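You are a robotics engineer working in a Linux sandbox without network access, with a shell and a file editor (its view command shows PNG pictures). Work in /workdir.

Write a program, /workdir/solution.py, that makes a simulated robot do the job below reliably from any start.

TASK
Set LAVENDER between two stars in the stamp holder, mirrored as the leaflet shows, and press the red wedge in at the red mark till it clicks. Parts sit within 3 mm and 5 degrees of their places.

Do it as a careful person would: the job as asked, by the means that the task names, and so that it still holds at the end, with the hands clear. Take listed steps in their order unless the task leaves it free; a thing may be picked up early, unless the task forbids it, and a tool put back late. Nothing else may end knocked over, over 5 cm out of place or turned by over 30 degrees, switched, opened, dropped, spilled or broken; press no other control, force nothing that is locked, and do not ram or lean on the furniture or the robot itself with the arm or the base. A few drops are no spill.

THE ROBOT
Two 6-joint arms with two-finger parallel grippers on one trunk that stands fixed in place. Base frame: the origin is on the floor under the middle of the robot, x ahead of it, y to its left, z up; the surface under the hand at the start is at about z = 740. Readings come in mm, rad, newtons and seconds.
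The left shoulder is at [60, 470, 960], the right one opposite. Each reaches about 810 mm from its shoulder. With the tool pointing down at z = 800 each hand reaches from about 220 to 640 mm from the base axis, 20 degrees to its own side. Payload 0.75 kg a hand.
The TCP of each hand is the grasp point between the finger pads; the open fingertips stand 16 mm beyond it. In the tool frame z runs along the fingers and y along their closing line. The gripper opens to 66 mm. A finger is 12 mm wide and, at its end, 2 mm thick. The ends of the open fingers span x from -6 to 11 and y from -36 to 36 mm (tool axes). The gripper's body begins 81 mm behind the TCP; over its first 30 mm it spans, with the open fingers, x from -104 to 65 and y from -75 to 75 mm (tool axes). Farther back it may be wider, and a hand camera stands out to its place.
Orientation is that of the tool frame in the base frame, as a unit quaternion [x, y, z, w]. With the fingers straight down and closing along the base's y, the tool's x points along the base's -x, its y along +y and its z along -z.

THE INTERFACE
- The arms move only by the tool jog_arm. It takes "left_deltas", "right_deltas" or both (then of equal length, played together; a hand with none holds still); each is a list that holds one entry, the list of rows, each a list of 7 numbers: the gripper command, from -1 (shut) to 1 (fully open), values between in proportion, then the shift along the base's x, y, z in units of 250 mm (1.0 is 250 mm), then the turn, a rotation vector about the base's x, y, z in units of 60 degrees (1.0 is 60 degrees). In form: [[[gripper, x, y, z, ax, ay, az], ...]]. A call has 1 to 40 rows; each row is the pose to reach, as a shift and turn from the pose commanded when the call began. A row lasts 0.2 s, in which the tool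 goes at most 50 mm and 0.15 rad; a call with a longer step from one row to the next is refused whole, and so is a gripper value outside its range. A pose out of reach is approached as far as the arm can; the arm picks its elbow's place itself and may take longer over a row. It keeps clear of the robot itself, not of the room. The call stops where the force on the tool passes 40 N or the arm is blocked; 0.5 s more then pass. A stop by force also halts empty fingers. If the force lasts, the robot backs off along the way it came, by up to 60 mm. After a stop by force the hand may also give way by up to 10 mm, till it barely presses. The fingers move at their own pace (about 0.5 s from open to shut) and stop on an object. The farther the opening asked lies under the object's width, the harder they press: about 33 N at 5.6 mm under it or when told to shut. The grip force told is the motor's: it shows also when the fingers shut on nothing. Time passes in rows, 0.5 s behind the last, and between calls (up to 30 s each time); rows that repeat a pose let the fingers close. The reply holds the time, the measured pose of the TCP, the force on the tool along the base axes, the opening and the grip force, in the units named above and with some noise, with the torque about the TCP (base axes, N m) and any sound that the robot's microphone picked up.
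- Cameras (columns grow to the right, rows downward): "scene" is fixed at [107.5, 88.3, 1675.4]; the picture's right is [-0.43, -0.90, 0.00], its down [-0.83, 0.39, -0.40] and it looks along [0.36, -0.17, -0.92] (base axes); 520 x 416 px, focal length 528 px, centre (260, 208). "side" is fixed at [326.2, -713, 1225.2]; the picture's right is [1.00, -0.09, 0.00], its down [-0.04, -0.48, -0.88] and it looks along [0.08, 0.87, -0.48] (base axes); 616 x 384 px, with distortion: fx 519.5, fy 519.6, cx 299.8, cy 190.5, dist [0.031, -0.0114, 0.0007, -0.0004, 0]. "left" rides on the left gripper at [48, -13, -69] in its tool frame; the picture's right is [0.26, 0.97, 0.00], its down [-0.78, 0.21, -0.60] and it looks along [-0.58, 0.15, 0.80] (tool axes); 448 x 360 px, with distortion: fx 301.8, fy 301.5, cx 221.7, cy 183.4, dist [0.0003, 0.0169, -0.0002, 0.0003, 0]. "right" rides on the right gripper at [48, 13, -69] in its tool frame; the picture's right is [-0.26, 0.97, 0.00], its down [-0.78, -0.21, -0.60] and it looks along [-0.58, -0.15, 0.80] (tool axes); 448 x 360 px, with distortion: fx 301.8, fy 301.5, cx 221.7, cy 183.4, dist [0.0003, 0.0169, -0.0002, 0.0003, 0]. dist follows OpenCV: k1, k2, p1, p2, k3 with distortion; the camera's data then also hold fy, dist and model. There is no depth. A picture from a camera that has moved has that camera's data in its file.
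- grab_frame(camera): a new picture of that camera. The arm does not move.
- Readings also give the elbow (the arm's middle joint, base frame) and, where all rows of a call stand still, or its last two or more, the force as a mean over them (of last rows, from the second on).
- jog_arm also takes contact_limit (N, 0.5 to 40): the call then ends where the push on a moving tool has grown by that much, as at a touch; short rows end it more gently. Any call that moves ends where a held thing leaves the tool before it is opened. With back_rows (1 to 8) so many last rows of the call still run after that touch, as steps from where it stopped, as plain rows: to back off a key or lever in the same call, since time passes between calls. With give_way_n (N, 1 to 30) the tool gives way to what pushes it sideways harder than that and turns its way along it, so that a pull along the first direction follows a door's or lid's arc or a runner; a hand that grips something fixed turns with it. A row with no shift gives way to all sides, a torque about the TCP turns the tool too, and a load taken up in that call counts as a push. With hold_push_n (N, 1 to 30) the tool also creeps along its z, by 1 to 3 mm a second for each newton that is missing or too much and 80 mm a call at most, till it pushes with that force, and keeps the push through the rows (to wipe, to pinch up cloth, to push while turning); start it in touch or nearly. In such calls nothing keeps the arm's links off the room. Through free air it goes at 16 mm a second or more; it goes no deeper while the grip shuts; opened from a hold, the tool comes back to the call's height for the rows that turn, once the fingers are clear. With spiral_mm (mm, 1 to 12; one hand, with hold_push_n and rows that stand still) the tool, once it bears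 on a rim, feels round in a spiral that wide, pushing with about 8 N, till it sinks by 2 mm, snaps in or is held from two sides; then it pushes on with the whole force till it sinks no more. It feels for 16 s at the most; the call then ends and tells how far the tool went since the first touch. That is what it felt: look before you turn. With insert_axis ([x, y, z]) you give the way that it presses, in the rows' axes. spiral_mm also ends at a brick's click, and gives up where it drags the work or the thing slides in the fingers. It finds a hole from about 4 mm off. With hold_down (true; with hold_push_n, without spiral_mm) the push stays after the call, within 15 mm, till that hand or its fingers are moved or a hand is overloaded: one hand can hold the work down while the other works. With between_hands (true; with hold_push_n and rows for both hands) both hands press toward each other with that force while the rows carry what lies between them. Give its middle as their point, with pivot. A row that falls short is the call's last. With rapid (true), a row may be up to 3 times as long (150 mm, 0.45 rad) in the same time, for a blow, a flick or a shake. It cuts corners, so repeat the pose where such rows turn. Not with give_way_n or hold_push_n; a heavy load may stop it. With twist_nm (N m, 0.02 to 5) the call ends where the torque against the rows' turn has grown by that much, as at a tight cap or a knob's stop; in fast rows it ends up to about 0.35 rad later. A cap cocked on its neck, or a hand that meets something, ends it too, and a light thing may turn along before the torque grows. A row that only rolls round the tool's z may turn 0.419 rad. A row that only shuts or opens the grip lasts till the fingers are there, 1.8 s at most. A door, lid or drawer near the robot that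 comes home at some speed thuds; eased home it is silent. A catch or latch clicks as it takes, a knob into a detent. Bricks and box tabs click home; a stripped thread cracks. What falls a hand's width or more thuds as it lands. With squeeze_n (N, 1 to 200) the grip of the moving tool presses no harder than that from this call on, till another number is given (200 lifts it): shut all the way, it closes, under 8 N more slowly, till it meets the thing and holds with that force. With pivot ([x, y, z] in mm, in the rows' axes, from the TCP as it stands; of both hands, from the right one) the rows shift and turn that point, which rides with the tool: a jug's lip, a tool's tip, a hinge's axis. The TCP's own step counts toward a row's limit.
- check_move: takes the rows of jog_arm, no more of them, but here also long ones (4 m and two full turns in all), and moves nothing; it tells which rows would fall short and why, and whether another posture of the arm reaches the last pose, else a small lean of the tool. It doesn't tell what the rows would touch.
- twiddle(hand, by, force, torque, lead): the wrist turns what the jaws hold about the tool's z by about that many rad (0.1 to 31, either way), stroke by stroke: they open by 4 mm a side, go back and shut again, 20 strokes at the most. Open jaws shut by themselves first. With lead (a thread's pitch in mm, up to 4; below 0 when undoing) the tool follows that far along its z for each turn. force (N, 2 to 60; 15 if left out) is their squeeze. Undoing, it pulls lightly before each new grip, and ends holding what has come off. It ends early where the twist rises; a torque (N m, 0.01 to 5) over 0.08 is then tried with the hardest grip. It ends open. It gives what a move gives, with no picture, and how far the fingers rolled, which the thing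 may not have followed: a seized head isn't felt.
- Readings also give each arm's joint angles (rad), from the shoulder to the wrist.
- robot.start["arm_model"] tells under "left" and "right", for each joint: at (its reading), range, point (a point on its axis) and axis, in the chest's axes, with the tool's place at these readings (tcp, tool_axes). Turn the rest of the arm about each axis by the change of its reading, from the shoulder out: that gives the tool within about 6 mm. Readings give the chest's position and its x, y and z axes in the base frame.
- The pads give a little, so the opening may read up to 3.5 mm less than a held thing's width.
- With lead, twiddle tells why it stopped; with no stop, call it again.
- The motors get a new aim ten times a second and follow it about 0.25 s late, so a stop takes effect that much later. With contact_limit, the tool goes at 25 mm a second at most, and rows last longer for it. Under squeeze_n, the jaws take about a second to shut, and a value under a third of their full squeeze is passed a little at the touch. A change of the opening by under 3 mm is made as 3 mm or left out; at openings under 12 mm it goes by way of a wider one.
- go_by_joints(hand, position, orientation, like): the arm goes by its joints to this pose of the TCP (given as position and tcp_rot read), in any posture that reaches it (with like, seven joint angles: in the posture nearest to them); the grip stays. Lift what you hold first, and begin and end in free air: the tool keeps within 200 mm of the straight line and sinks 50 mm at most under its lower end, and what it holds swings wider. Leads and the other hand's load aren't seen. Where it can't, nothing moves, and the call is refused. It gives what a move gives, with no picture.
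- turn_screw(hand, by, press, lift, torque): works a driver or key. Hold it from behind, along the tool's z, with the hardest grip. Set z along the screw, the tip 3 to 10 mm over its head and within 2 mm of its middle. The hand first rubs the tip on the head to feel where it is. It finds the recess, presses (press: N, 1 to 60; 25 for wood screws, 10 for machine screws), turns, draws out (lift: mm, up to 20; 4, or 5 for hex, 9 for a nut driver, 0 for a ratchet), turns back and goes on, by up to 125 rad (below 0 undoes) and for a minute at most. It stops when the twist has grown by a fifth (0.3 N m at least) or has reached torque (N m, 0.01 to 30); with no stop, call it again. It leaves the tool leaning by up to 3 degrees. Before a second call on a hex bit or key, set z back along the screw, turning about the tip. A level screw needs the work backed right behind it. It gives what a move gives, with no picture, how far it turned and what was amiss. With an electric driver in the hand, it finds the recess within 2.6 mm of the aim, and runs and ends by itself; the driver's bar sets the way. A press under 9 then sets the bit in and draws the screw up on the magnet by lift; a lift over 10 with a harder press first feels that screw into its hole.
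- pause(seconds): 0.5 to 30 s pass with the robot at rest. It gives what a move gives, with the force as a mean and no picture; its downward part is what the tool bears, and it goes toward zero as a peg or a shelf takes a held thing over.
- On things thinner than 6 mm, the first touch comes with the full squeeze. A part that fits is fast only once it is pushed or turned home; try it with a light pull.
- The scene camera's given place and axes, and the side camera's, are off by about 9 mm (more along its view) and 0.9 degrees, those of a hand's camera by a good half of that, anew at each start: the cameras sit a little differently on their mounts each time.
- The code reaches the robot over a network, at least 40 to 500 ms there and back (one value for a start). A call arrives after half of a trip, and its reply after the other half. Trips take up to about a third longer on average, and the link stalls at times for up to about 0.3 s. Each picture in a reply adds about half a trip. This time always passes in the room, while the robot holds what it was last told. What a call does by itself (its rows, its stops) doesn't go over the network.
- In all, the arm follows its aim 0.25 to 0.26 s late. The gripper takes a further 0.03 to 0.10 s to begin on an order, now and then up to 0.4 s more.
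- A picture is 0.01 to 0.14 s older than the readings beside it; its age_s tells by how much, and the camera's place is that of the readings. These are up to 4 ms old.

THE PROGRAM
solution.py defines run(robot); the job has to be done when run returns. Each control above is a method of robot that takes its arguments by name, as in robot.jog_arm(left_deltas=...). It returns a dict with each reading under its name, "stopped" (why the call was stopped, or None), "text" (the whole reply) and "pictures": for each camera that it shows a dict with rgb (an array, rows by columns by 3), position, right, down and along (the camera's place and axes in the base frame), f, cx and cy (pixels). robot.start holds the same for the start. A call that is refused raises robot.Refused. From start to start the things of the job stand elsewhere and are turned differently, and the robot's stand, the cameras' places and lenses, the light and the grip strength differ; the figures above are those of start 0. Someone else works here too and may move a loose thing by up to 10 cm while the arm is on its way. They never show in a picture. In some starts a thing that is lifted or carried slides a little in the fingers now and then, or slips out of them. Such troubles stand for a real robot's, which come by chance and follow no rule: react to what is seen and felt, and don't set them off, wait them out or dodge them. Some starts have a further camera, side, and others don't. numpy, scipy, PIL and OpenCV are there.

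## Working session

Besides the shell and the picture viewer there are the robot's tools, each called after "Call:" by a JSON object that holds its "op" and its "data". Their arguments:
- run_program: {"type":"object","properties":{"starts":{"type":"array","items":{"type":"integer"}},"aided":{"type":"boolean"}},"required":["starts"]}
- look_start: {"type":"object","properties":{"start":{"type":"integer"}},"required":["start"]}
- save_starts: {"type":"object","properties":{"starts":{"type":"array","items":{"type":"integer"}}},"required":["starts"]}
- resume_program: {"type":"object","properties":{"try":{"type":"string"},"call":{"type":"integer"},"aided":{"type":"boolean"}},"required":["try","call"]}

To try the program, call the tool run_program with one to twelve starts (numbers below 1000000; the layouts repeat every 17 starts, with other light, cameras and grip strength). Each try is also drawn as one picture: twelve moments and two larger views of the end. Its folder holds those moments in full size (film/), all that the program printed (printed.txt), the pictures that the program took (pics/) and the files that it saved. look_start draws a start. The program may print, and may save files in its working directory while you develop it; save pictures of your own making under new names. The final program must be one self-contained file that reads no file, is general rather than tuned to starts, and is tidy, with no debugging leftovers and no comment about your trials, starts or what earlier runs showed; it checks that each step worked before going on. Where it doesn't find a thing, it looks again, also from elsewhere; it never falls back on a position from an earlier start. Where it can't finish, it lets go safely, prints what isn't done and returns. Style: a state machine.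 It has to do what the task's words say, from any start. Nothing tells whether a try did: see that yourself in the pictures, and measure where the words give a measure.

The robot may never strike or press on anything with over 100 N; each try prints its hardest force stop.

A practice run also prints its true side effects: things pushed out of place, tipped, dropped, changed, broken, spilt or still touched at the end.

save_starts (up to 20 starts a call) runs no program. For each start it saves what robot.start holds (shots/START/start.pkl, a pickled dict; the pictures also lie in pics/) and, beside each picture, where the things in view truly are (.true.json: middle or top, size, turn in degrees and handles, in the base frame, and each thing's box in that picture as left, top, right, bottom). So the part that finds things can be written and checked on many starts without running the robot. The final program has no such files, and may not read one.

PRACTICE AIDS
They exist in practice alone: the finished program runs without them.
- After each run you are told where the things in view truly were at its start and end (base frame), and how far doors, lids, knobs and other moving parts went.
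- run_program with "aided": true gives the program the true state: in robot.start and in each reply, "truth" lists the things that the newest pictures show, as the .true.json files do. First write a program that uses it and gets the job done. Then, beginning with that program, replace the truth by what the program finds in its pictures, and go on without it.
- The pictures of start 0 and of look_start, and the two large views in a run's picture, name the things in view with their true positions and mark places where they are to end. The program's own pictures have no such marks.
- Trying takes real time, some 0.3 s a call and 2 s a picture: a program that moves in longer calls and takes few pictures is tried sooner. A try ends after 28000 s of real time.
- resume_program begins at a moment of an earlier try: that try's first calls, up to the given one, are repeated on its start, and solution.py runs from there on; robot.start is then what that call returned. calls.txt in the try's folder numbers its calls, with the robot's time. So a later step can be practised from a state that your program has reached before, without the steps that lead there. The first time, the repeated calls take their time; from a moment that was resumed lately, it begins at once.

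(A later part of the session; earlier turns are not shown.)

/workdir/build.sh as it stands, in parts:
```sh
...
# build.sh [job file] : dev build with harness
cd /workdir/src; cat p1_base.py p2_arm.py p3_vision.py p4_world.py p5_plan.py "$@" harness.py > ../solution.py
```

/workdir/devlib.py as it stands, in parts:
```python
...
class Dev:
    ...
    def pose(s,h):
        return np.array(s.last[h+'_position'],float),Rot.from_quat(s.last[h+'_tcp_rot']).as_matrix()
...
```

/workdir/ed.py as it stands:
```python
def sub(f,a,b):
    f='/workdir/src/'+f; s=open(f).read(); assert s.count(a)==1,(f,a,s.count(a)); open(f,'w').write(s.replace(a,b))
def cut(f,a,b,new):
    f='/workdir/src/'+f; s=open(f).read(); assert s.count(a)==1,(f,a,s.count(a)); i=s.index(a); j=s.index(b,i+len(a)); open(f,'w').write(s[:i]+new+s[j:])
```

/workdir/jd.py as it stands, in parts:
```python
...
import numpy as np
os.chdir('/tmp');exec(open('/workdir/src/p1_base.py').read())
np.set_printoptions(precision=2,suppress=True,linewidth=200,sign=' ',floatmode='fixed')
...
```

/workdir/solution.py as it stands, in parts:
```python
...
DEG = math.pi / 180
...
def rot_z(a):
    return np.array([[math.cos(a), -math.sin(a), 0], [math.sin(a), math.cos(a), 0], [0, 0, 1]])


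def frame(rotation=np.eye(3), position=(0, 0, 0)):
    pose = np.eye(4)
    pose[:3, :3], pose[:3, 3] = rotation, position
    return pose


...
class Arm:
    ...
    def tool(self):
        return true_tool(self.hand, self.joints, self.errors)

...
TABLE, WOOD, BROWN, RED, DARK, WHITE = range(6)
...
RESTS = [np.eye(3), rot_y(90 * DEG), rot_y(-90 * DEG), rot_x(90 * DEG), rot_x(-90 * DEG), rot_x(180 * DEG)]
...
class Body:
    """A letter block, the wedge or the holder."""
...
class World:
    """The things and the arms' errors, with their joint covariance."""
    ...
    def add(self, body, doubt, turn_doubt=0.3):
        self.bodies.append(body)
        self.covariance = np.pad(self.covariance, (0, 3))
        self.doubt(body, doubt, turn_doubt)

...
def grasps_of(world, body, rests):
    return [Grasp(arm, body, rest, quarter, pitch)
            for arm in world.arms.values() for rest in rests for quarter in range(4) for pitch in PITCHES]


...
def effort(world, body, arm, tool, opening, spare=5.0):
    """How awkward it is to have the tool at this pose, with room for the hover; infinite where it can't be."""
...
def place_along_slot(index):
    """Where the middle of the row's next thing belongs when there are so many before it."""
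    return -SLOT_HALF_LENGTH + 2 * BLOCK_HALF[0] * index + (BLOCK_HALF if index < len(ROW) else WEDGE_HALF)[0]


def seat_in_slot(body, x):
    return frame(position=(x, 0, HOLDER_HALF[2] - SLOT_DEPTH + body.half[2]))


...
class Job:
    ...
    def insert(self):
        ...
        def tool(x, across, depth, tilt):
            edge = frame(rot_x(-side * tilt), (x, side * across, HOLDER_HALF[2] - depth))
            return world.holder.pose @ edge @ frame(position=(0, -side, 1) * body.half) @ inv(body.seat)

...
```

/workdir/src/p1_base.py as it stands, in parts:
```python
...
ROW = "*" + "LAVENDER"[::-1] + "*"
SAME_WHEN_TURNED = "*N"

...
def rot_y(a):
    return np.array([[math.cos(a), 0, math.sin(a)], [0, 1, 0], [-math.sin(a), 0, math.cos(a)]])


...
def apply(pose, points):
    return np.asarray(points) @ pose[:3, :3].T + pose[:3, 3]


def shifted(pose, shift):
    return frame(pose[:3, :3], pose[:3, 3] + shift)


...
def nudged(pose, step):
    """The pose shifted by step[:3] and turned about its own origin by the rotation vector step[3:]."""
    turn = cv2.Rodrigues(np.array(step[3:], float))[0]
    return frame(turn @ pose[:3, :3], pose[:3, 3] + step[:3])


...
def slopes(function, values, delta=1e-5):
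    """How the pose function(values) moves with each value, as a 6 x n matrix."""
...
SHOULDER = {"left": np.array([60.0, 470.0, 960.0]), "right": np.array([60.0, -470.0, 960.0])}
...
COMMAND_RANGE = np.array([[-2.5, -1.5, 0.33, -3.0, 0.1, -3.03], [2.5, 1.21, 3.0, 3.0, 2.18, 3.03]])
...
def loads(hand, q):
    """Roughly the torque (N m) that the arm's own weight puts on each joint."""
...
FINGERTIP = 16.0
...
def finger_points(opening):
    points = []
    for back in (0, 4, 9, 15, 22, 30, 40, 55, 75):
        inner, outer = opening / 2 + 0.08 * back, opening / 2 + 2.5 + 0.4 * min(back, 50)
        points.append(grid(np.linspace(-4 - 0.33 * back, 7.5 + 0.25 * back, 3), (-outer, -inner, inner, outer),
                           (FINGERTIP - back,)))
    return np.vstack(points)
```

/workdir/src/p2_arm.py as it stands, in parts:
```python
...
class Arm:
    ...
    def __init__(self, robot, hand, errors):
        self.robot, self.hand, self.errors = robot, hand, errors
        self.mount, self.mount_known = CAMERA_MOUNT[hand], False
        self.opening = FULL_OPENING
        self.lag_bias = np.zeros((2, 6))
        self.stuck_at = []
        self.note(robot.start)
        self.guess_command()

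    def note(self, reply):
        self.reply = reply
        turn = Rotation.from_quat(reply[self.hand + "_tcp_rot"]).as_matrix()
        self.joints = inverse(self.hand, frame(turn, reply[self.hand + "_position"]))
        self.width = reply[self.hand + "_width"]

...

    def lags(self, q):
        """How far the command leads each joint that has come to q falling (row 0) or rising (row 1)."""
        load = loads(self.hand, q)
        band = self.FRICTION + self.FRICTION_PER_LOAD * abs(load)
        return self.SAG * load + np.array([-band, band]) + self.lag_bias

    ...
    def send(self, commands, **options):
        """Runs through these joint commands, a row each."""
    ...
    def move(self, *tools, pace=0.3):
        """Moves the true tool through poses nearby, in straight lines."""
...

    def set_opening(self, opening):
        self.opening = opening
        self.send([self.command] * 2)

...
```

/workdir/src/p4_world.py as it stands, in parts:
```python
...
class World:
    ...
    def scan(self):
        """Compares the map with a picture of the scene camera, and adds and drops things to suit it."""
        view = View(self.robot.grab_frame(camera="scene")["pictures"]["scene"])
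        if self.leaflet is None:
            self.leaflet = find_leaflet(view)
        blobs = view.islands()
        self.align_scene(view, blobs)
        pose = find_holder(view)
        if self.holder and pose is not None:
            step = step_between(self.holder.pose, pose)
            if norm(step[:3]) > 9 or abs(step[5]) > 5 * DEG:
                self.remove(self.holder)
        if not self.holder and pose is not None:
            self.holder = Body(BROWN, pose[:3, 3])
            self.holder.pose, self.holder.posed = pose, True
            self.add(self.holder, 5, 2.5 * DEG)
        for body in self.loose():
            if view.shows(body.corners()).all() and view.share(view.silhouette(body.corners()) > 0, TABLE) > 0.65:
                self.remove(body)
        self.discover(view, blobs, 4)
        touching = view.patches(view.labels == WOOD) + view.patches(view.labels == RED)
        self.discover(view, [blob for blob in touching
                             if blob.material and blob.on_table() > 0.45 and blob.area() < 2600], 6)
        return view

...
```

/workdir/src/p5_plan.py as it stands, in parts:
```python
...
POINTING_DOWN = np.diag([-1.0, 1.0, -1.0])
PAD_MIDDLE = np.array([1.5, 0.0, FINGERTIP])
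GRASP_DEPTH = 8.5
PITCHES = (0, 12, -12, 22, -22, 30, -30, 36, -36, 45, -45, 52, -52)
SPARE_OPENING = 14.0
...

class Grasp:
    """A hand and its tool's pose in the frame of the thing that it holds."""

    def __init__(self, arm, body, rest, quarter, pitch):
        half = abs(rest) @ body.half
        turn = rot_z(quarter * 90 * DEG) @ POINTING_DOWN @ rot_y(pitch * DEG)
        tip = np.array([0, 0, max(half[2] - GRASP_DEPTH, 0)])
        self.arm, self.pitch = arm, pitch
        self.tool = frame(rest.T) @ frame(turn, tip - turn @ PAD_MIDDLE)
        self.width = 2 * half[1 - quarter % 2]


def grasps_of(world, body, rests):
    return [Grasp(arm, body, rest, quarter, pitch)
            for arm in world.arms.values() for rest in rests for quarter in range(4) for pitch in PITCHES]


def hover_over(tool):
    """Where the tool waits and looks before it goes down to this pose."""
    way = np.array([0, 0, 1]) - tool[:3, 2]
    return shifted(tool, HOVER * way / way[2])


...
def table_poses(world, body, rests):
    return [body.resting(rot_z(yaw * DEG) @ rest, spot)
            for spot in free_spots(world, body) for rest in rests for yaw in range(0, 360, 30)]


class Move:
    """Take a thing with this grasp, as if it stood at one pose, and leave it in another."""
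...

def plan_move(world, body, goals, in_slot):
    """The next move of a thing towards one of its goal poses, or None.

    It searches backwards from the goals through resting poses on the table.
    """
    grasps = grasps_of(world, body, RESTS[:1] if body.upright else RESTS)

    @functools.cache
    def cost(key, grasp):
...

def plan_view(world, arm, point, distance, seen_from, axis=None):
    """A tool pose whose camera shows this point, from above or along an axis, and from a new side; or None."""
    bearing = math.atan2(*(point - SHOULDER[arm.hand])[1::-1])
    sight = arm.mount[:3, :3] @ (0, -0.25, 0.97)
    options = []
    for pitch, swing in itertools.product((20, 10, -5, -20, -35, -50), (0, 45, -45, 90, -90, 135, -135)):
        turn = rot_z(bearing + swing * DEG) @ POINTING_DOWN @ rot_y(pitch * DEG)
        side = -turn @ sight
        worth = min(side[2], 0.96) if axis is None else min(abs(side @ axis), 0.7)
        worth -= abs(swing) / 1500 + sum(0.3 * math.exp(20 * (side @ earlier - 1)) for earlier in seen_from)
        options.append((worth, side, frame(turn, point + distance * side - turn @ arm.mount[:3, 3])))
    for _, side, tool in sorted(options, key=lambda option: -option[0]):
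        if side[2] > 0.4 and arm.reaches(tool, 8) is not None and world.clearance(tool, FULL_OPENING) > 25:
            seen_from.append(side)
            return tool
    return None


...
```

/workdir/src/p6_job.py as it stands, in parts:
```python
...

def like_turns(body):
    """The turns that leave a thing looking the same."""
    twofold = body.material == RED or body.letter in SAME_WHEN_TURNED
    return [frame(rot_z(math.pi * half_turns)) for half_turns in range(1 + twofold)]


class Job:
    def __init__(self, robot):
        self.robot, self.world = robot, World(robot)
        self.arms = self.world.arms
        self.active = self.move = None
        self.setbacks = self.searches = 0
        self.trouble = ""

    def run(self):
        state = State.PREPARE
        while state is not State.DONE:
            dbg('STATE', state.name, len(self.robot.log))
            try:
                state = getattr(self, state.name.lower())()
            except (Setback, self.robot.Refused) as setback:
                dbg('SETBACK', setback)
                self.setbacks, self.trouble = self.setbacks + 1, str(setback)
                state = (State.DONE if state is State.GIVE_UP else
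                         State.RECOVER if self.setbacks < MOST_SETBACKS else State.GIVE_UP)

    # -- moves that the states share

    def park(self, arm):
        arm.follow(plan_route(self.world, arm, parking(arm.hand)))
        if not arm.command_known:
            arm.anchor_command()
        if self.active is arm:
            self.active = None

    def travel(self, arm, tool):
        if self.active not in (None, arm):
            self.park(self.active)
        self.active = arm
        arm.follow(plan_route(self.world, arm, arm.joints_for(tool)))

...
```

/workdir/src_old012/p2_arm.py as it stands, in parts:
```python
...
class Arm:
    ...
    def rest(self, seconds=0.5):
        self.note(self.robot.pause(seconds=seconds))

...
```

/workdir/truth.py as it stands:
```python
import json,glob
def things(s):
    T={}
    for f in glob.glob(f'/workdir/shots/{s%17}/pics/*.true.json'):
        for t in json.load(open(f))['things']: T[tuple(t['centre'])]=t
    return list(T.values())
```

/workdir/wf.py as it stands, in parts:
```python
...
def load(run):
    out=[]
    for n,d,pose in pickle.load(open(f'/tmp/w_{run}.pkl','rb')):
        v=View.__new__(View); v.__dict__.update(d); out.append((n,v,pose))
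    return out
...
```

View /workdir/v/a.png

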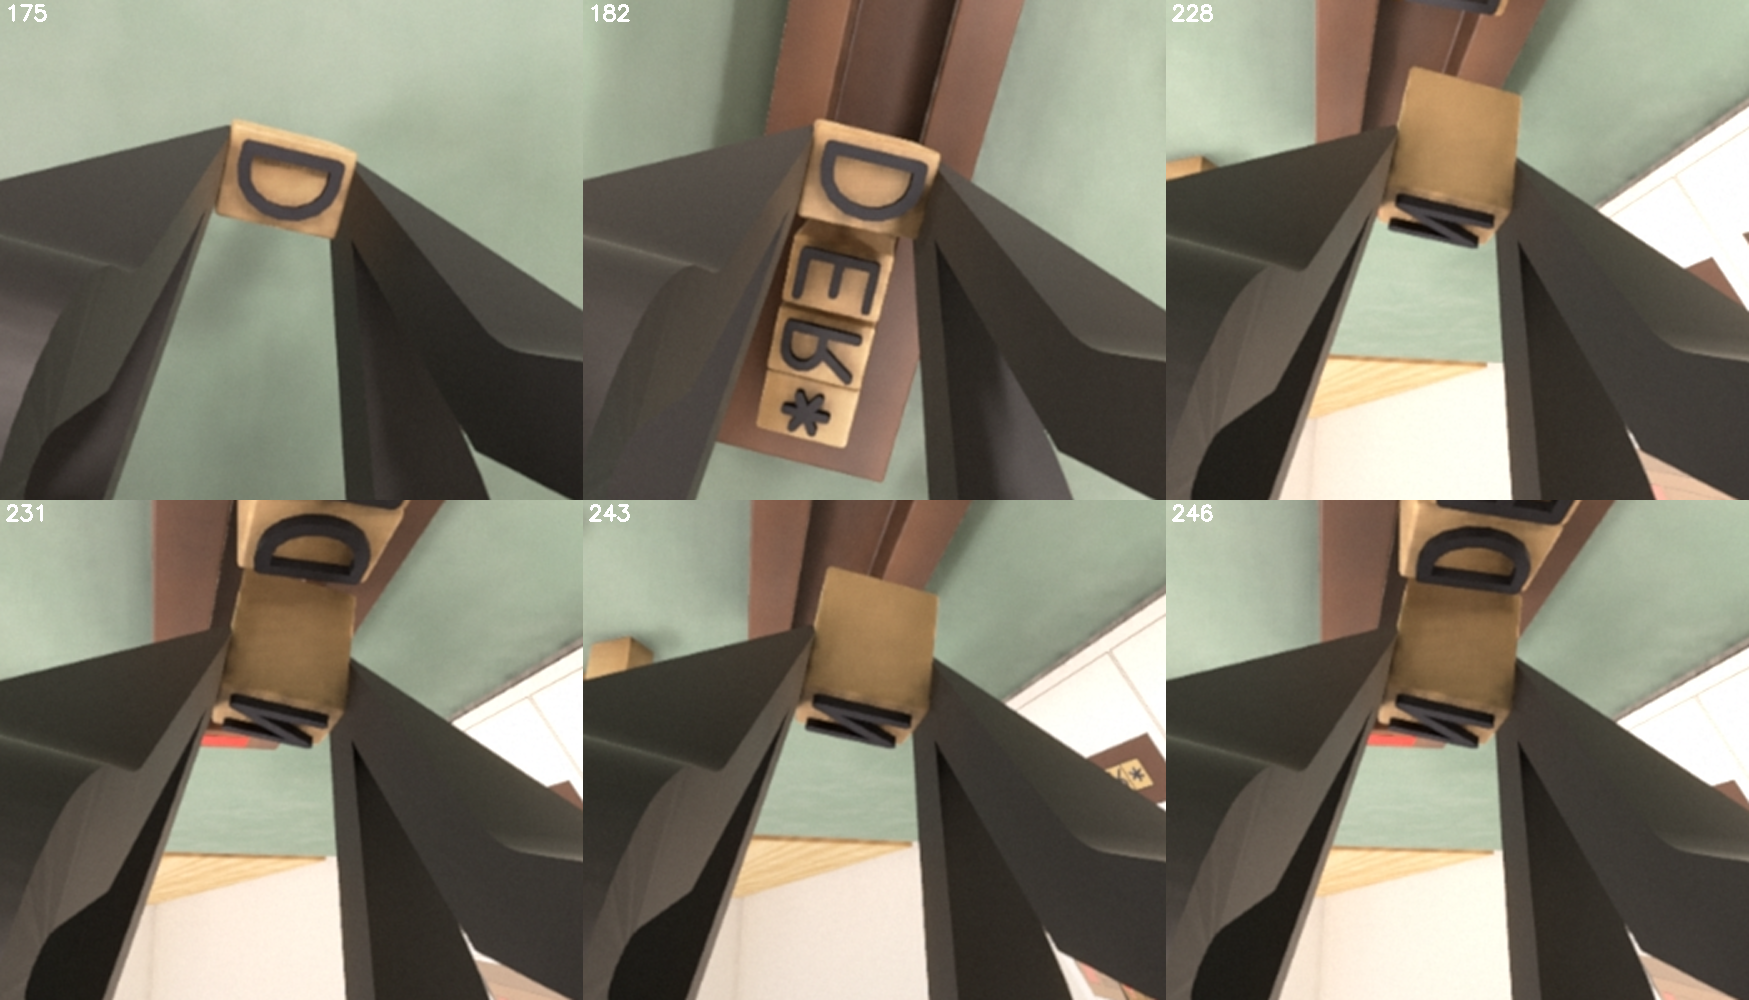

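```bash
cd /workdir; python3 jd.py 015_start0 left 226 236 | cut -c1-230; python3 jd.py 015_start0 left 272 280| cut -c1-230;  python3 jd.py 015_start0 left 180 187| cut -c1-230; python3 - <<'E'
import pickle,numpy as np
log=pickle.load(open('/workdir/runs/015_start0/log.pkl','rb'))
print(log[234][2]['text'][:1500])
print([k for k in log[234][2]])
E
```

```text
226 jog_  9  403.6 dc [ 19.01   3.21  -7.25 -18.66   7.34  51.81] dq [ 19.08   1.66  -7.16 -17.99   8.02  51.17] lag [ 0.14 -0.74 -0.33 -0.63 -0.62  0.73] fk [ 0.00  0.23  0.10] tau [ 0.15  0.34]
227 paus  0  404.8 dc [ 0.00  0.00  0.00  0.00  0.00  0.00] dq [ 0.00  0.00  0.00  0.00  0.00  0.00] lag [ 0.14 -0.74 -0.33 -0.63 -0.62  0.73] fk [ 0.00  0.23 -0.10] tau [ 0.15  0.34]
229 jog_  6  407.2 dc [-0.51  1.22  3.06 -3.01 -5.40  3.31] dq [-0.29  1.15  2.69 -2.69 -5.73  3.32] lag [-0.09 -0.67  0.03 -0.94 -0.30  0.71] fk [-0.42 -0.43  0.52] tau [ 0.15  0.35]
230 paus  0  408.4 dc [ 0.00  0.00  0.00  0.00  0.00  0.00] dq [ 0.00  0.00  0.06  0.00  0.00  0.00] lag [-0.09 -0.67 -0.03 -0.94 -0.30  0.71] fk [-0.41 -0.61  0.49] tau [ 0.15  0.35]
232 jog_  3  410.1 dc [ 0.62  0.21 -0.33 -0.42  0.75  0.40] dq [ 0.06  0.06  0.00 -0.52  0.40  0.40] lag [ 0.48 -0.51 -0.36 -0.84  0.05  0.72] fk [-0.14  0.02  0.01] tau [ 0.16  0.35]
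233 jog_ 22  415.2 dc [ 2.26  5.73 -9.16 -6.53  9.69  0.51] dq [ 2.35  5.21 -8.08 -7.28  9.11  1.49] lag [ 0.39 -0.00 -1.43 -0.09  0.63 -0.26] fk [-0.32 -0.65  0.04] tau [ 0.25  0.25]
234 jog_  1  416.1 dc [ 0.00  0.00  0.00  0.00  0.00  0.00] dq [ 0.00  0.11 -0.11 -0.11  0.00  0.00] lag [ 0.39 -0.12 -1.32  0.02  0.63 -0.26] fk [-0.37 -0.38  0.38] tau [ 0.26  0.25]
235 jog_  5  417.9 dc [-0.06 -5.10 -0.28  1.12  2.50 -1.88] dq [ 0.06 -2.92 -0.57  1.38  3.09 -2.12] lag [ 0.27 -2.30 -1.02 -0.24  0.04 -0.03] fk [-0.19 -0.27  0.32] tau [ 0.26  0.26]
236 jog_  4  419.4 dc [ 0.00 -2.07 -1.25  1.19  2.95 -2.00] dq [ 0.00 -2.01 -0.92  0.92  2.81 -1.49] lag [ 0.27 -2.36 -1.36  0.04  0.19 -0.54] fk [ 0.48  0.01  0.28] tau [ 0.27  0.27]
272 jog_ 15  498.0 dc [  3.78   0.95  10.68 -41.83  -8.90  42.38] dq [  3.50   0.80  10.49 -41.60  -9.34  42.40] lag [ 0.33 -0.54 -0.14 -0.56  0.05  0.37] fk [-0.12  0.13 -0.38] tau [ 0.27  0.02]
273 paus  0  499.2 dc [ 0.00  0.00  0.00  0.00  0.00  0.00] dq [ 0.00  0.00  0.11 -0.06  0.00  0.00] lag [ 0.33 -0.54 -0.26 -0.50  0.05  0.37] fk [ 0.25  0.03 -0.10] tau [ 0.27  0.02]
275 jog_ 22  504.8 dc [ 1.77  4.36 -6.51  4.17  8.35 -9.95] dq [ 1.38  3.61 -5.73  2.98  7.73 -8.59] lag [ 0.72  0.21 -1.03  0.69  0.66 -0.99] fk [ 0.36  0.37  0.22] tau [ 0.34 -0.01]
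276 jog_  1  505.7 dc [ 0.00  0.00  0.00  0.00  0.00  0.00] dq [ 0.11  0.00  0.00  0.00  0.06  0.00] lag [ 0.61  0.21 -1.03  0.69  0.60 -0.99] fk [-0.24 -0.42  0.12] tau [ 0.34 -0.01]
277 jog_  5  507.4 dc [-0.29 -5.95  1.12  2.97  1.12 -4.04] dq [ 0.00 -3.95  0.80  3.78  1.20 -4.81] lag [ 0.32 -1.78 -0.71 -0.12  0.51 -0.22] fk [ 0.29  0.55 -0.24] tau [ 0.35  0.04]
278 jog_  5  509.1 dc [ 0.00 -3.13 -0.49  3.32  1.15 -4.09] dq [ 0.11 -2.75  0.00  3.09  1.72 -3.61] lag [ 0.20 -2.16 -1.20  0.10 -0.06 -0.70] fk [ 0.45 -0.01  0.68] tau [ 0.36  0.08]
279 jog_ 22  514.2 dc [ 70.60 -53.50  29.80  48.29  45.81 -71.61] dq [ 70.47 -54.83  28.82  48.64  45.78 -72.08] lag [ 0.33 -0.83 -0.22 -0.26 -0.02 -0.24] fk [-0.20  0.04  0.35] tau [ 0.12  0.08]
280 jog_  7  516.3 dc [ 14.45 -10.33  11.87   9.25   2.80 -13.78] dq [ 14.50 -10.71  12.09   9.17   2.92 -13.81] lag [ 0.28 -0.45 -0.44 -0.17 -0.14 -0.21] fk [-0.21  0.27 -0.40] tau [-0.00  0.02]
180 jog_  6  322.5 dc [-0.73  1.93  0.98  0.47 -2.84 -0.27] dq [-0.29  2.12  0.40  0.40 -2.41 -0.34] lag [-0.13 -0.32 -0.70  0.17  0.21 -0.28] fk [ 0.02 -0.28 -0.11] tau [ 0.08  0.29]
181 paus  0  323.7 dc [ 0.00  0.00  0.00  0.00  0.00  0.00] dq [ 0.00  0.00  0.00  0.00  0.00  0.00] lag [-0.13 -0.32 -0.70  0.17  0.21 -0.28] fk [-0.18 -0.18 -0.51] tau [ 0.08  0.29]
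183 jog_  3  325.4 dc [ 0.73  0.43 -1.57 -0.69  1.43  0.86] dq [ 0.29  0.46 -0.63 -0.40  1.20  0.40] lag [ 0.31 -0.35 -1.64 -0.11  0.43  0.18] fk [ 0.38  0.48 -0.11] tau [ 0.09  0.28]
184 jog_ 22  330.5 dc [  2.37   7.19 -11.40  -7.53  10.46   2.34] dq [  2.41   6.93 -10.77  -7.39  10.08   2.64] lag [ 0.28 -0.10 -2.27 -0.25  0.81 -0.11] fk [ 0.55  0.03  0.55] tau [ 0.19  0.19]
185 jog_  5  332.2 dc [ 0.64 -4.41  5.60 -0.58 -2.48  1.51] dq [ 0.52 -2.29  3.67 -0.52 -1.60  0.86] lag [ 0.41 -2.22 -0.34 -0.32 -0.06  0.53] fk [ 0.00  0.07  0.64] tau [ 0.19  0.19]
186 jog_  2  333.5 dc [ 0.00  0.00  0.00  0.00  0.00  0.00] dq [ 0.23 -0.11  0.00 -0.17  0.23  0.34] lag [ 0.18 -2.10 -0.34 -0.14 -0.29  0.19] fk [-0.52 -0.06 -0.58] tau [ 0.19  0.19]
187 jog_  6  335.4 dc [ 0.00 -3.06 -2.69  0.95  5.21 -2.12] dq [ 0.00 -2.92 -1.66  1.09  4.70 -1.72] lag [ 0.18 -2.24 -1.36 -0.28  0.22 -0.22] fk [-0.40 -0.10 -0.08] tau [ 0.19  0.19]
clock: 416.1
left_position: [526.1, 14.1, 797.5]
left_tcp_rot: [0.618, 0.734, -0.173, 0.222]
left_wrist_force: [-7.4, 5.1, 4.0]
left_mean force: [-7.67, 5.05, 3.87]
left_ft_torque: [0.01, -0.13, 0.0]
left_width: 20.8
left_gripper_force: 32.8
left_joint angles: [0.668, 1.002, 0.0, 0.93, 0.492, 0.815, -1.0]
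left_elbow: [283.1, 293.1, 1072.1]
right_position: [226.1, -671.2, 1049.4]
right_tcp_rot: [0.424, 0.905, -0.006, 0.01]
right_wrist_force: [0.1, -0.2, -0.6]
right_mean force: [0.59, -0.77, 0.36]
right_ft_torque: [0.03, 0.05, -0.05]
right_width: 34.7
right_gripper_force: 0.1
right_joint angles: [-0.88, -0.339, 0.0, 1.953, -0.002, 1.503, -0.005]
right_elbow: [32.0, -436.9, 1263.0]
left joints allow a turn about the tool's z of: [1.92, -4.014]
chest position: [0.1, 0.1, 959.8]
chest axes: [[1.0, 0.0, 0.0], [0.0, 1.0, 0.0], [0.0, 0.0, 1.0]]
['stopped', 'text', 'clock', 'left_position', 'left_tcp_rot', 'left_wrist_force', 'left_mean force', 'left_ft_torque', 'left_width', 'left_gripper_force', 'left_joint angles', 'left_elbow', 'right_position', 'right_tcp_rot', 'right_wrist_force', 'right_mean force', 'right_ft_torque', 'right_width', 'right_gripper_force', 'right_joint angles', 'right_elbow', "left joints allow a turn about the tool's z of", 'chest position', 'chest axes', 'pictures']
```

```bash
cd /workdir; sed -n 160,180p runs/015_start0/dev.txt | cut -c1-170; python3 - <<'E'
import cv2,pickle,numpy as np
log=pickle.load(open('/workdir/runs/015_start0/log.pkl','rb'))
ims=[]
for n in (239,253,260,267,271,274):
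    while log[n][0]!='grab_frame': n+=1
    p=list(log[n][2]['pictures'].values())[0]
    im=cv2.imdecode(p['rgb'],1)[...,::-1].copy()
    if im.shape[1]==520: im=im[120:240,160:300]
    im=cv2.resize(im,(583,500),interpolation=cv2.INTER_CUBIC); cv2.putText(im,str(n),(5,20),0,.7,(255,255,255),2); ims.append(im)
cv2.imwrite('/workdir/v/a.png',np.vstack([np.hstack(ims[:3]),np.hstack(ims[3:])]))
E
```

```text
   in bottom [-6.1  0.2 -6.8] turn [-0.2 -0.7  0.5] F [-7.0, 4.4, 3.0]
SETBACK a thing didn't go into the slot
STATE RECOVER 264
STATE CARRY 268
STATE INSERT 268
  look 271 left corr [ 0.  -0.  -0.2] [-0.  0.  0.] sup H1.0 *0.9 T1.0 E1.0 n 10 held 0.82
    bottom [-7.6  0.5 28.5] turn [ 8.6 13.1  0.7] F [-1.2, 0.7, 1.9]
  look 274 left corr [ 0.1 -0.3  0.4] [-0.   0.1  0.2] sup H1.0 T1.0 E1.0 n 10 held 0.48
    bottom [-8.1  4.5  5.2] turn [9.  0.  0.2] F [1.1, -1.6, 1.1]
   in bottom [-3.1  0.  -2.4] turn [ 0.7 -1.  -0. ] F [-4.2, 1.4, 6.6]
SETBACK a thing didn't go into the slot
STATE RECOVER 278
STATE CARRY 282
STATE INSERT 282
  look 285 left corr [ 0.  -0.2 -0.1] [-0.  -0.1 -0.1] sup H1.0 *1.0 T0.9 E0.8 n 10 held 0.76
    bottom [-7.6 -1.5 25.2] turn [ 8.8  0.5 -0.2] F [-2.5, 1.5, 2.6]
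  look 288 left corr [ 0.1 -0.2  0. ] [ 0.  -0.   0.1] sup H1.0 *1.0 T1.0 E1.0 n 10 held 0.50
    bottom [-8.4  3.4  5.1] turn [ 9.  -0.1  0.2] F [-3.5, 3.1, 3.3]
   in bottom [-3.   0.7 -2.9] turn [ 0.6 -0.8 -0.2] F [-3.5, 1.0, 5.2]
SETBACK a thing didn't go into the slot
STATE RECOVER 292
```

View /workdir/v/a.png

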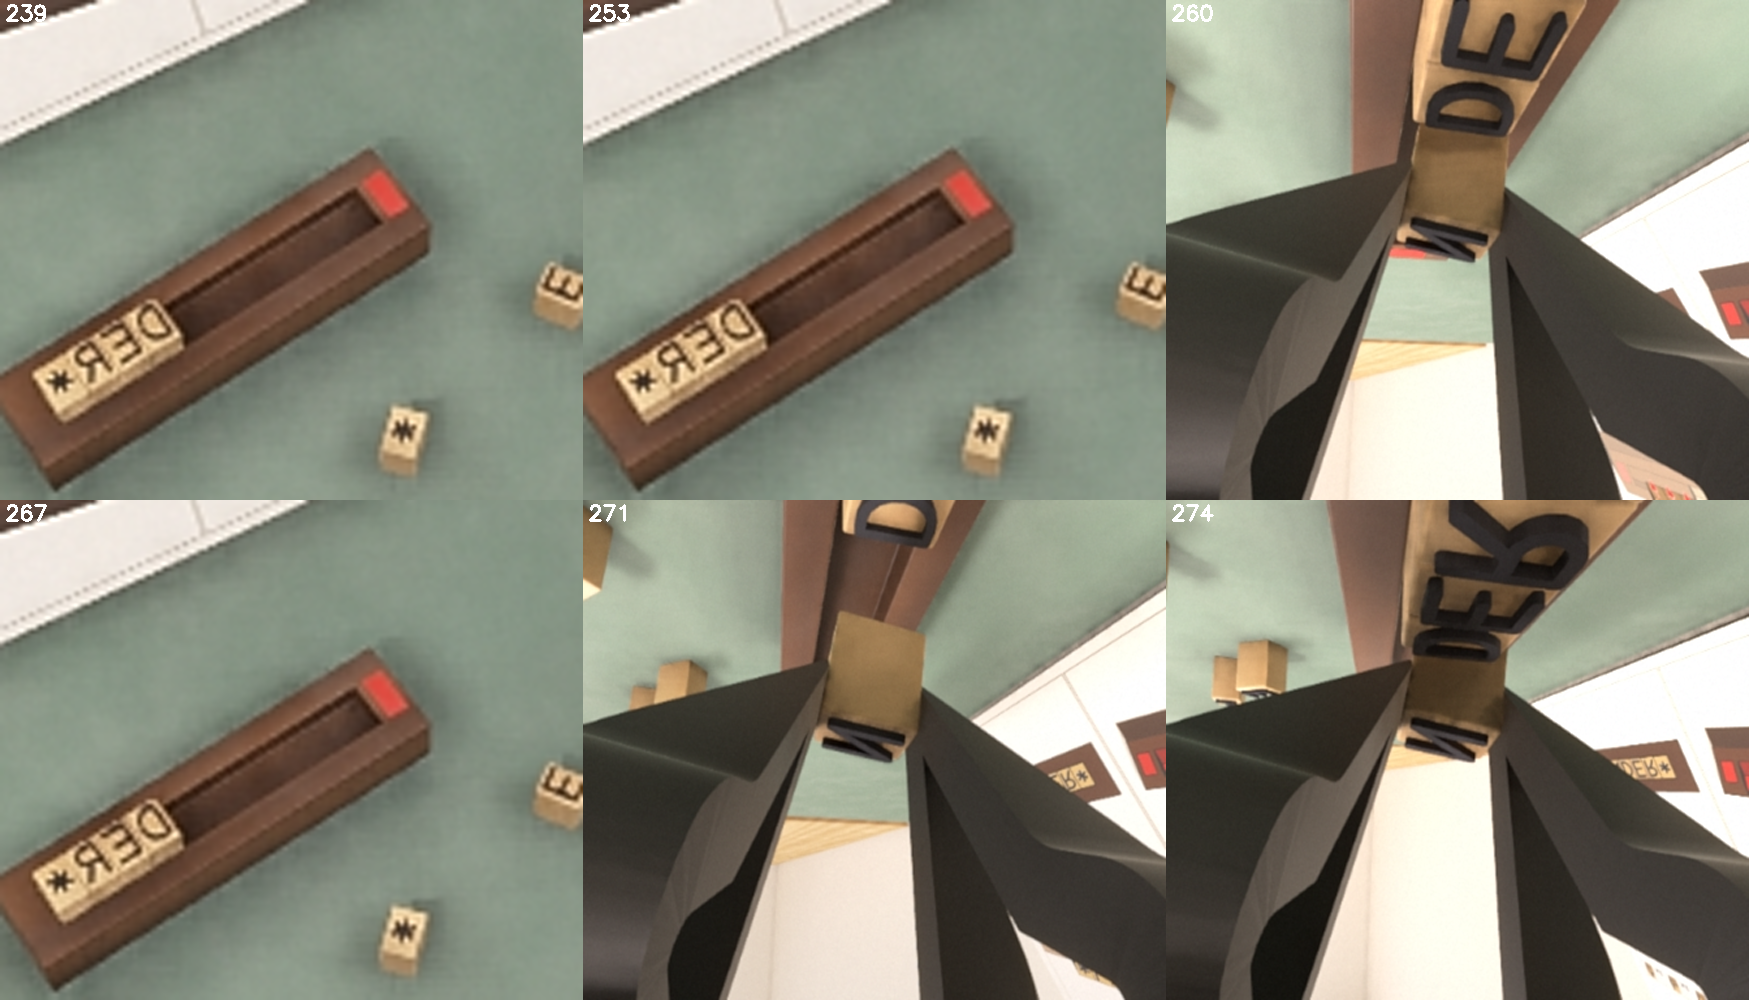

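```bash
cd /workdir; cat > lean.py <<'E'
import os,pickle,sys,json
sys.path.insert(0,'/workdir')
from truth import things
os.makedirs('/tmp/rp',exist_ok=True); os.chdir('/tmp/rp')
exec(compile(open('/workdir/solution.py').read(),'/workdir/solution.py','exec'))
class R: pass
for s in range(17):
    r=R(); r.start=pickle.load(open(f'/workdir/shots/{s}/start.pkl','rb'))
    w=World(r)
    T=things(s)
    h=[t for t in T if 'holder' in t['name']][0]
    if s==0: print(h)
    H=Body(BROWN,h['centre']); H.pose=frame(rot_z(h['yaw']*DEG) if 'yaw' in h else rot_z(h['turn']*DEG),h['centre']); H.posed=True
    w.holder=H; w.add(H,1)
    out=[]
    for idx in (0,1,3,5,7,9,10):
        b=Body(RED if idx==10 else WOOD,(0,0)); b.posed=True
        goal=H.pose@seat_in_slot(b,place_along_slot(idx)+3)
        ok=[]
        for g in grasps_of(w,b,RESTS[:1]):
            if abs(g.tool[1,1])>.9 and abs(g.tool[2,2])>.77 and effort(w,b,g.arm,goal@g.tool,36)<math.inf:
                lean=math.degrees(math.asin(g.tool[0,2]))  # + : points to the mark, wrist over the row
                ok.append((max(lean,0)+abs(lean)*.3+(8 if g.pitch<0 else 0),f"{g.arm.hand[0]}{lean:+.0f}{'v' if g.pitch<0 else '^'}"))
        out.append(min(ok)[1] if ok else 'NONE')
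    print(s,np.round(h['centre'][:2]),round(math.degrees(math.atan2(H.pose[1,0],H.pose[0,0]))),out)
E
python3 lean.py
```

```text
{'name': 'stamp holder', 'centre': [530.0, 2.0, 757.0], 'size': [210.0, 50.0, 34.0], 'yaw': -80.0, 'tilt': 0, 'foot_top_z': [740.0, 774.0], 'box': [82, 139, 187, 192]}
0 [530.   2.] -80 ['l+12^', 'l+12^', 'l+22^', 'l+30^', 'r-36^', 'r-22^', 'r-22^']
1 [612. 276.] 91 ['l-22^', 'l-12^', 'l-12^', 'l+0^', 'l+0^', 'l+0^', 'l+0^']
2 [509.  70.] -93 ['l+0^', 'l+0^', 'l+0^', 'l+12^', 'r-30^', 'r-22^', 'r-22^']
3 [533.  24.] -85 ['l+12^', 'l+12^', 'l+12^', 'l+22^', 'r-36^', 'r-30^', 'r-22^']
4 [524. 100.] -89 ['l+0^', 'l+0^', 'l+0^', 'l+12^', 'l+12^', 'l+22^', 'r-36^']
5 [530. 130.] -90 ['l+0^', 'l+0^', 'l+0^', 'l+0^', 'l+12^', 'l+12^', 'l+22^']
6 [521. 127.] -87 ['l+0^', 'l+0^', 'l+0^', 'l+0^', 'l+12^', 'l+12^', 'l+22^']
7 [518. 110.] -90 ['l+0^', 'l+0^', 'l+0^', 'l+0^', 'l+12^', 'l+12^', 'r-36^']
8 [514. 112.] -88 ['l+0^', 'l+0^', 'l+0^', 'l+0^', 'l+12^', 'l+12^', 'l+22^']
9 [541.  51.] -86 ['l+0^', 'l+12^', 'l+12^', 'l+22^', 'l+30^', 'NONE', 'r-36^']
10 [530. 180.] -90 ['l+0^', 'l+0^', 'l+0^', 'l+0^', 'l+0^', 'l+0^', 'l+12^']
11 [475.  94.] 1 ['l+0^', 'l+0^', 'l+0^', 'l+0^', 'l+0^', 'l+12^', 'l+12^']
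12 [554.  61.] 89 ['r+36^', 'NONE', 'l-36^', 'l-22^', 'l-12^', 'l-12^', 'l+0^']
13 [517. 173.] -92 ['l+0^', 'l+0^', 'l+0^', 'l+0^', 'l+0^', 'l+0^', 'l+0^']
14 [530. 130.] -90 ['l+0^', 'l+0^', 'l+0^', 'l+0^', 'l+12^', 'l+12^', 'l+22^']
15 [ 589. -107.] -101 ['NONE', 'NONE', 'r-30^', 'r-22^', 'r-12^', 'r-12^', 'r+0^']
16 [536. 136.] -84 ['l+0^', 'l+0^', 'l+0^', 'l+0^', 'l+12^', 'l+12^', 'l+22^']
```

```bash
cd /workdir; cp -r src src_old015; python3 - <<'E'
from ed import *
sub('p1_base.py',"np.linspace(-4 - 0.33 * back, 7.5 + 0.25 * back, 3)","np.linspace(-4 - 0.33 * back, 8 + 0.3 * back, 3)")
# arm
sub('p2_arm.py','''    def lags(self, q):
        """How far the command leads each joint that has come to q falling (row 0) or rising (row 1)."""
        load = loads(self.hand, q)
''','''    def lags(self, q, extra_load=0.0):
        """How far the command leads each joint that has come to q falling (row 0) or rising (row 1)."""
        load = loads(self.hand, q) + extra_load
''')
sub('p2_arm.py','''    def set_opening(self, opening):''','''    def push_down(self, force):
        """Leads the joints so far that the tool, which rests on something, bears straight down with this force."""
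        torques = force / 1000 * slopes(functools.partial(forward, self.hand), self.joints)[2]
        falling, rising = self.joints + self.lags(self.joints, torques)
        goal = np.select([torques < -0.2, torques > 0.2], [rising, falling], np.clip(self.command, falling, rising))
        self.send([*np.linspace(self.command, np.clip(goal, *COMMAND_RANGE), 5)[1:]])

    def set_opening(self, opening):''')
sub('p2_arm.py','''        self.reply = reply
''','''        self.reply = reply
        self.clicks += "click" in reply.get("text", "").lower()
''')
sub('p2_arm.py','''        self.stuck_at = []
''','''        self.stuck_at = []
        self.clicks = 0
''')
# planning
sub('p5_plan.py','GRASP_DEPTH = 8.5\n','GRASP_DEPTH = 8.0\nGRASP_OFFSET = 2.0\n')
cut('p5_plan.py','class Grasp:','def grasps_of','''class Grasp:
    """A hand and its tool's pose in the frame of the thing that it holds."""

    def __init__(self, arm, body, rest, quarter, pitch):
        half = abs(rest) @ body.half
        turn = rot_z(quarter * 90 * DEG) @ POINTING_DOWN @ rot_y(pitch * DEG)
        tip = np.array([0, 0, max(half[2] - GRASP_DEPTH, 0)])
        self.arm, self.pitch = arm, pitch
        self.tool = frame(rest.T) @ frame(turn, tip - turn @ PAD_MIDDLE)
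        self.width = 2 * half[1 - quarter % 2]
        if body.material == WOOD and self.slot_cost() < math.inf:
            self.tool = shifted(self.tool, (GRASP_OFFSET, 0, 0))

    def slot_cost(self):
        """How ill the grasp suits the slot: fingers that lean over the row meet it, and a low camera sees little."""
        over_row = math.asin(self.tool[0, 2]) / DEG
        if abs(self.tool[1, 1]) < 0.9 or self.tool[2, 2] > 0 or not -46 < over_row < 37:
            return math.inf
        return (max(over_row - 12, 0) / 10) ** 2 + 2 * (self.pitch < 0)


''')
cut('p5_plan.py','def plan_move(','def plan_view','''def like_turns(body):
    """The turns that leave a thing looking the same."""
    twofold = body.material == RED or body.letter in SAME_WHEN_TURNED
    return [frame(rot_z(math.pi * half_turns)) for half_turns in range(1 + twofold)]


def plan_move(world, body, goals, in_slot):
    """The next move of a thing towards one of its goals, given as (pose, cost), or None.

    It searches backwards from the goals through resting poses on the table.
    """
    grasps = grasps_of(world, body, RESTS[:1] if body.upright else RESTS)
    sources = [(nudged(body.pose @ turn, (0, 0, 0, 0, 0, slack * DEG)), abs(slack) / 5)
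               for turn in like_turns(body) for slack in (0, 10, -10, 20, -20)]
    stages = [(pose, 5.0) for pose in table_poses(world, body, RESTS[:1] if body.upright else RESTS[:5])]
    poses, tolls = zip(*sources, *stages, *goals)
    keys = list(range(len(poses)))
    here, between, ends = ({key: tolls[key] for key in part} for part in (
        keys[:len(sources)], keys[len(sources):-len(goals)], keys[-len(goals):]))

    @functools.cache
    def cost(key, grasp):
        return effort(world, body, grasp.arm, poses[key] @ grasp.tool, grasp.width + SPARE_OPENING)

    def cheapest(grasp, places):
        return min(((cost(key, grasp) + toll, key) for key, toll in places.items()), default=(math.inf, None))

    handicaps = {grasp: grasp.slot_cost() if in_slot else 0.0 for grasp in grasps}
    best = None
    for _ in range(5):
        onward = {grasp: (leaving + handicap, target) for grasp, handicap in handicaps.items() if handicap < math.inf
                  for leaving, target in [cheapest(grasp, ends)] if leaving < math.inf}
        moves = [Move(taking + leaving, body, grasp, poses[source], poses[target])
                 for grasp, (leaving, target) in onward.items()
                 for taking, source in [cheapest(grasp, here)] if taking < math.inf]
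        best = min(filter(None, [best, *moves]), key=lambda move: move.cost, default=None)
        if not onward or (best and best.cost < min(leaving for leaving, _ in onward.values()) + 8):
            break
        ends = {key: total for key, toll in between.items()
                for total in [toll + min(cost(key, grasp) + leaving for grasp, (leaving, _) in onward.items())]
                if total < math.inf}
        handicaps = dict.fromkeys(grasps, 0.0)
    return best


def plan_press(world, body):
    """The hand and the tool's pose with its shut fingertips on the top of a thing, or None."""
    top, options = apply(body.pose, (0, 0, body.half[2])), []
    for arm, pitch, swing in itertools.product(world.arms.values(), range(10, 50, 6), (0, 25, -25)):
        bearing = math.atan2(*(top - SHOULDER[arm.hand])[1::-1])
        turn = rot_z(bearing + math.pi + swing * DEG) @ POINTING_DOWN @ rot_y(pitch * DEG)
        tool = frame(turn, top - turn @ FINGERTIP_CORNER)
        options.append((effort(world, body, arm, tool, 0.0, 12) + abs(swing) / 100, arm, tool))
    cost, arm, tool = min(options, key=lambda option: option[0])
    return (arm, tool) if cost < math.inf else None


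''')
sub('p5_plan.py','GRASP_DEPTH = 8.0\n','FINGERTIP_CORNER = np.array([-2.0, 0.0, FINGERTIP])\nGRASP_DEPTH = 8.0\n')
sub('p1_base.py','SAME_WHEN_TURNED = "*N"','SAME_WHEN_TURNED = ("*", "N")')
E
python3 - <<'E'
import os
os.chdir('/tmp');exec(open('/workdir/src/p1_base.py').read())
P=np.diag([-1.0,1,-1])
for p in (20,):
    t=P@rot_y(p*DEG); print('z',t[:,2],'x',t[:,0])
E
```

```text
z [-0.34202014  0.         -0.93969262] x [-0.93969262  0.          0.34202014]
```

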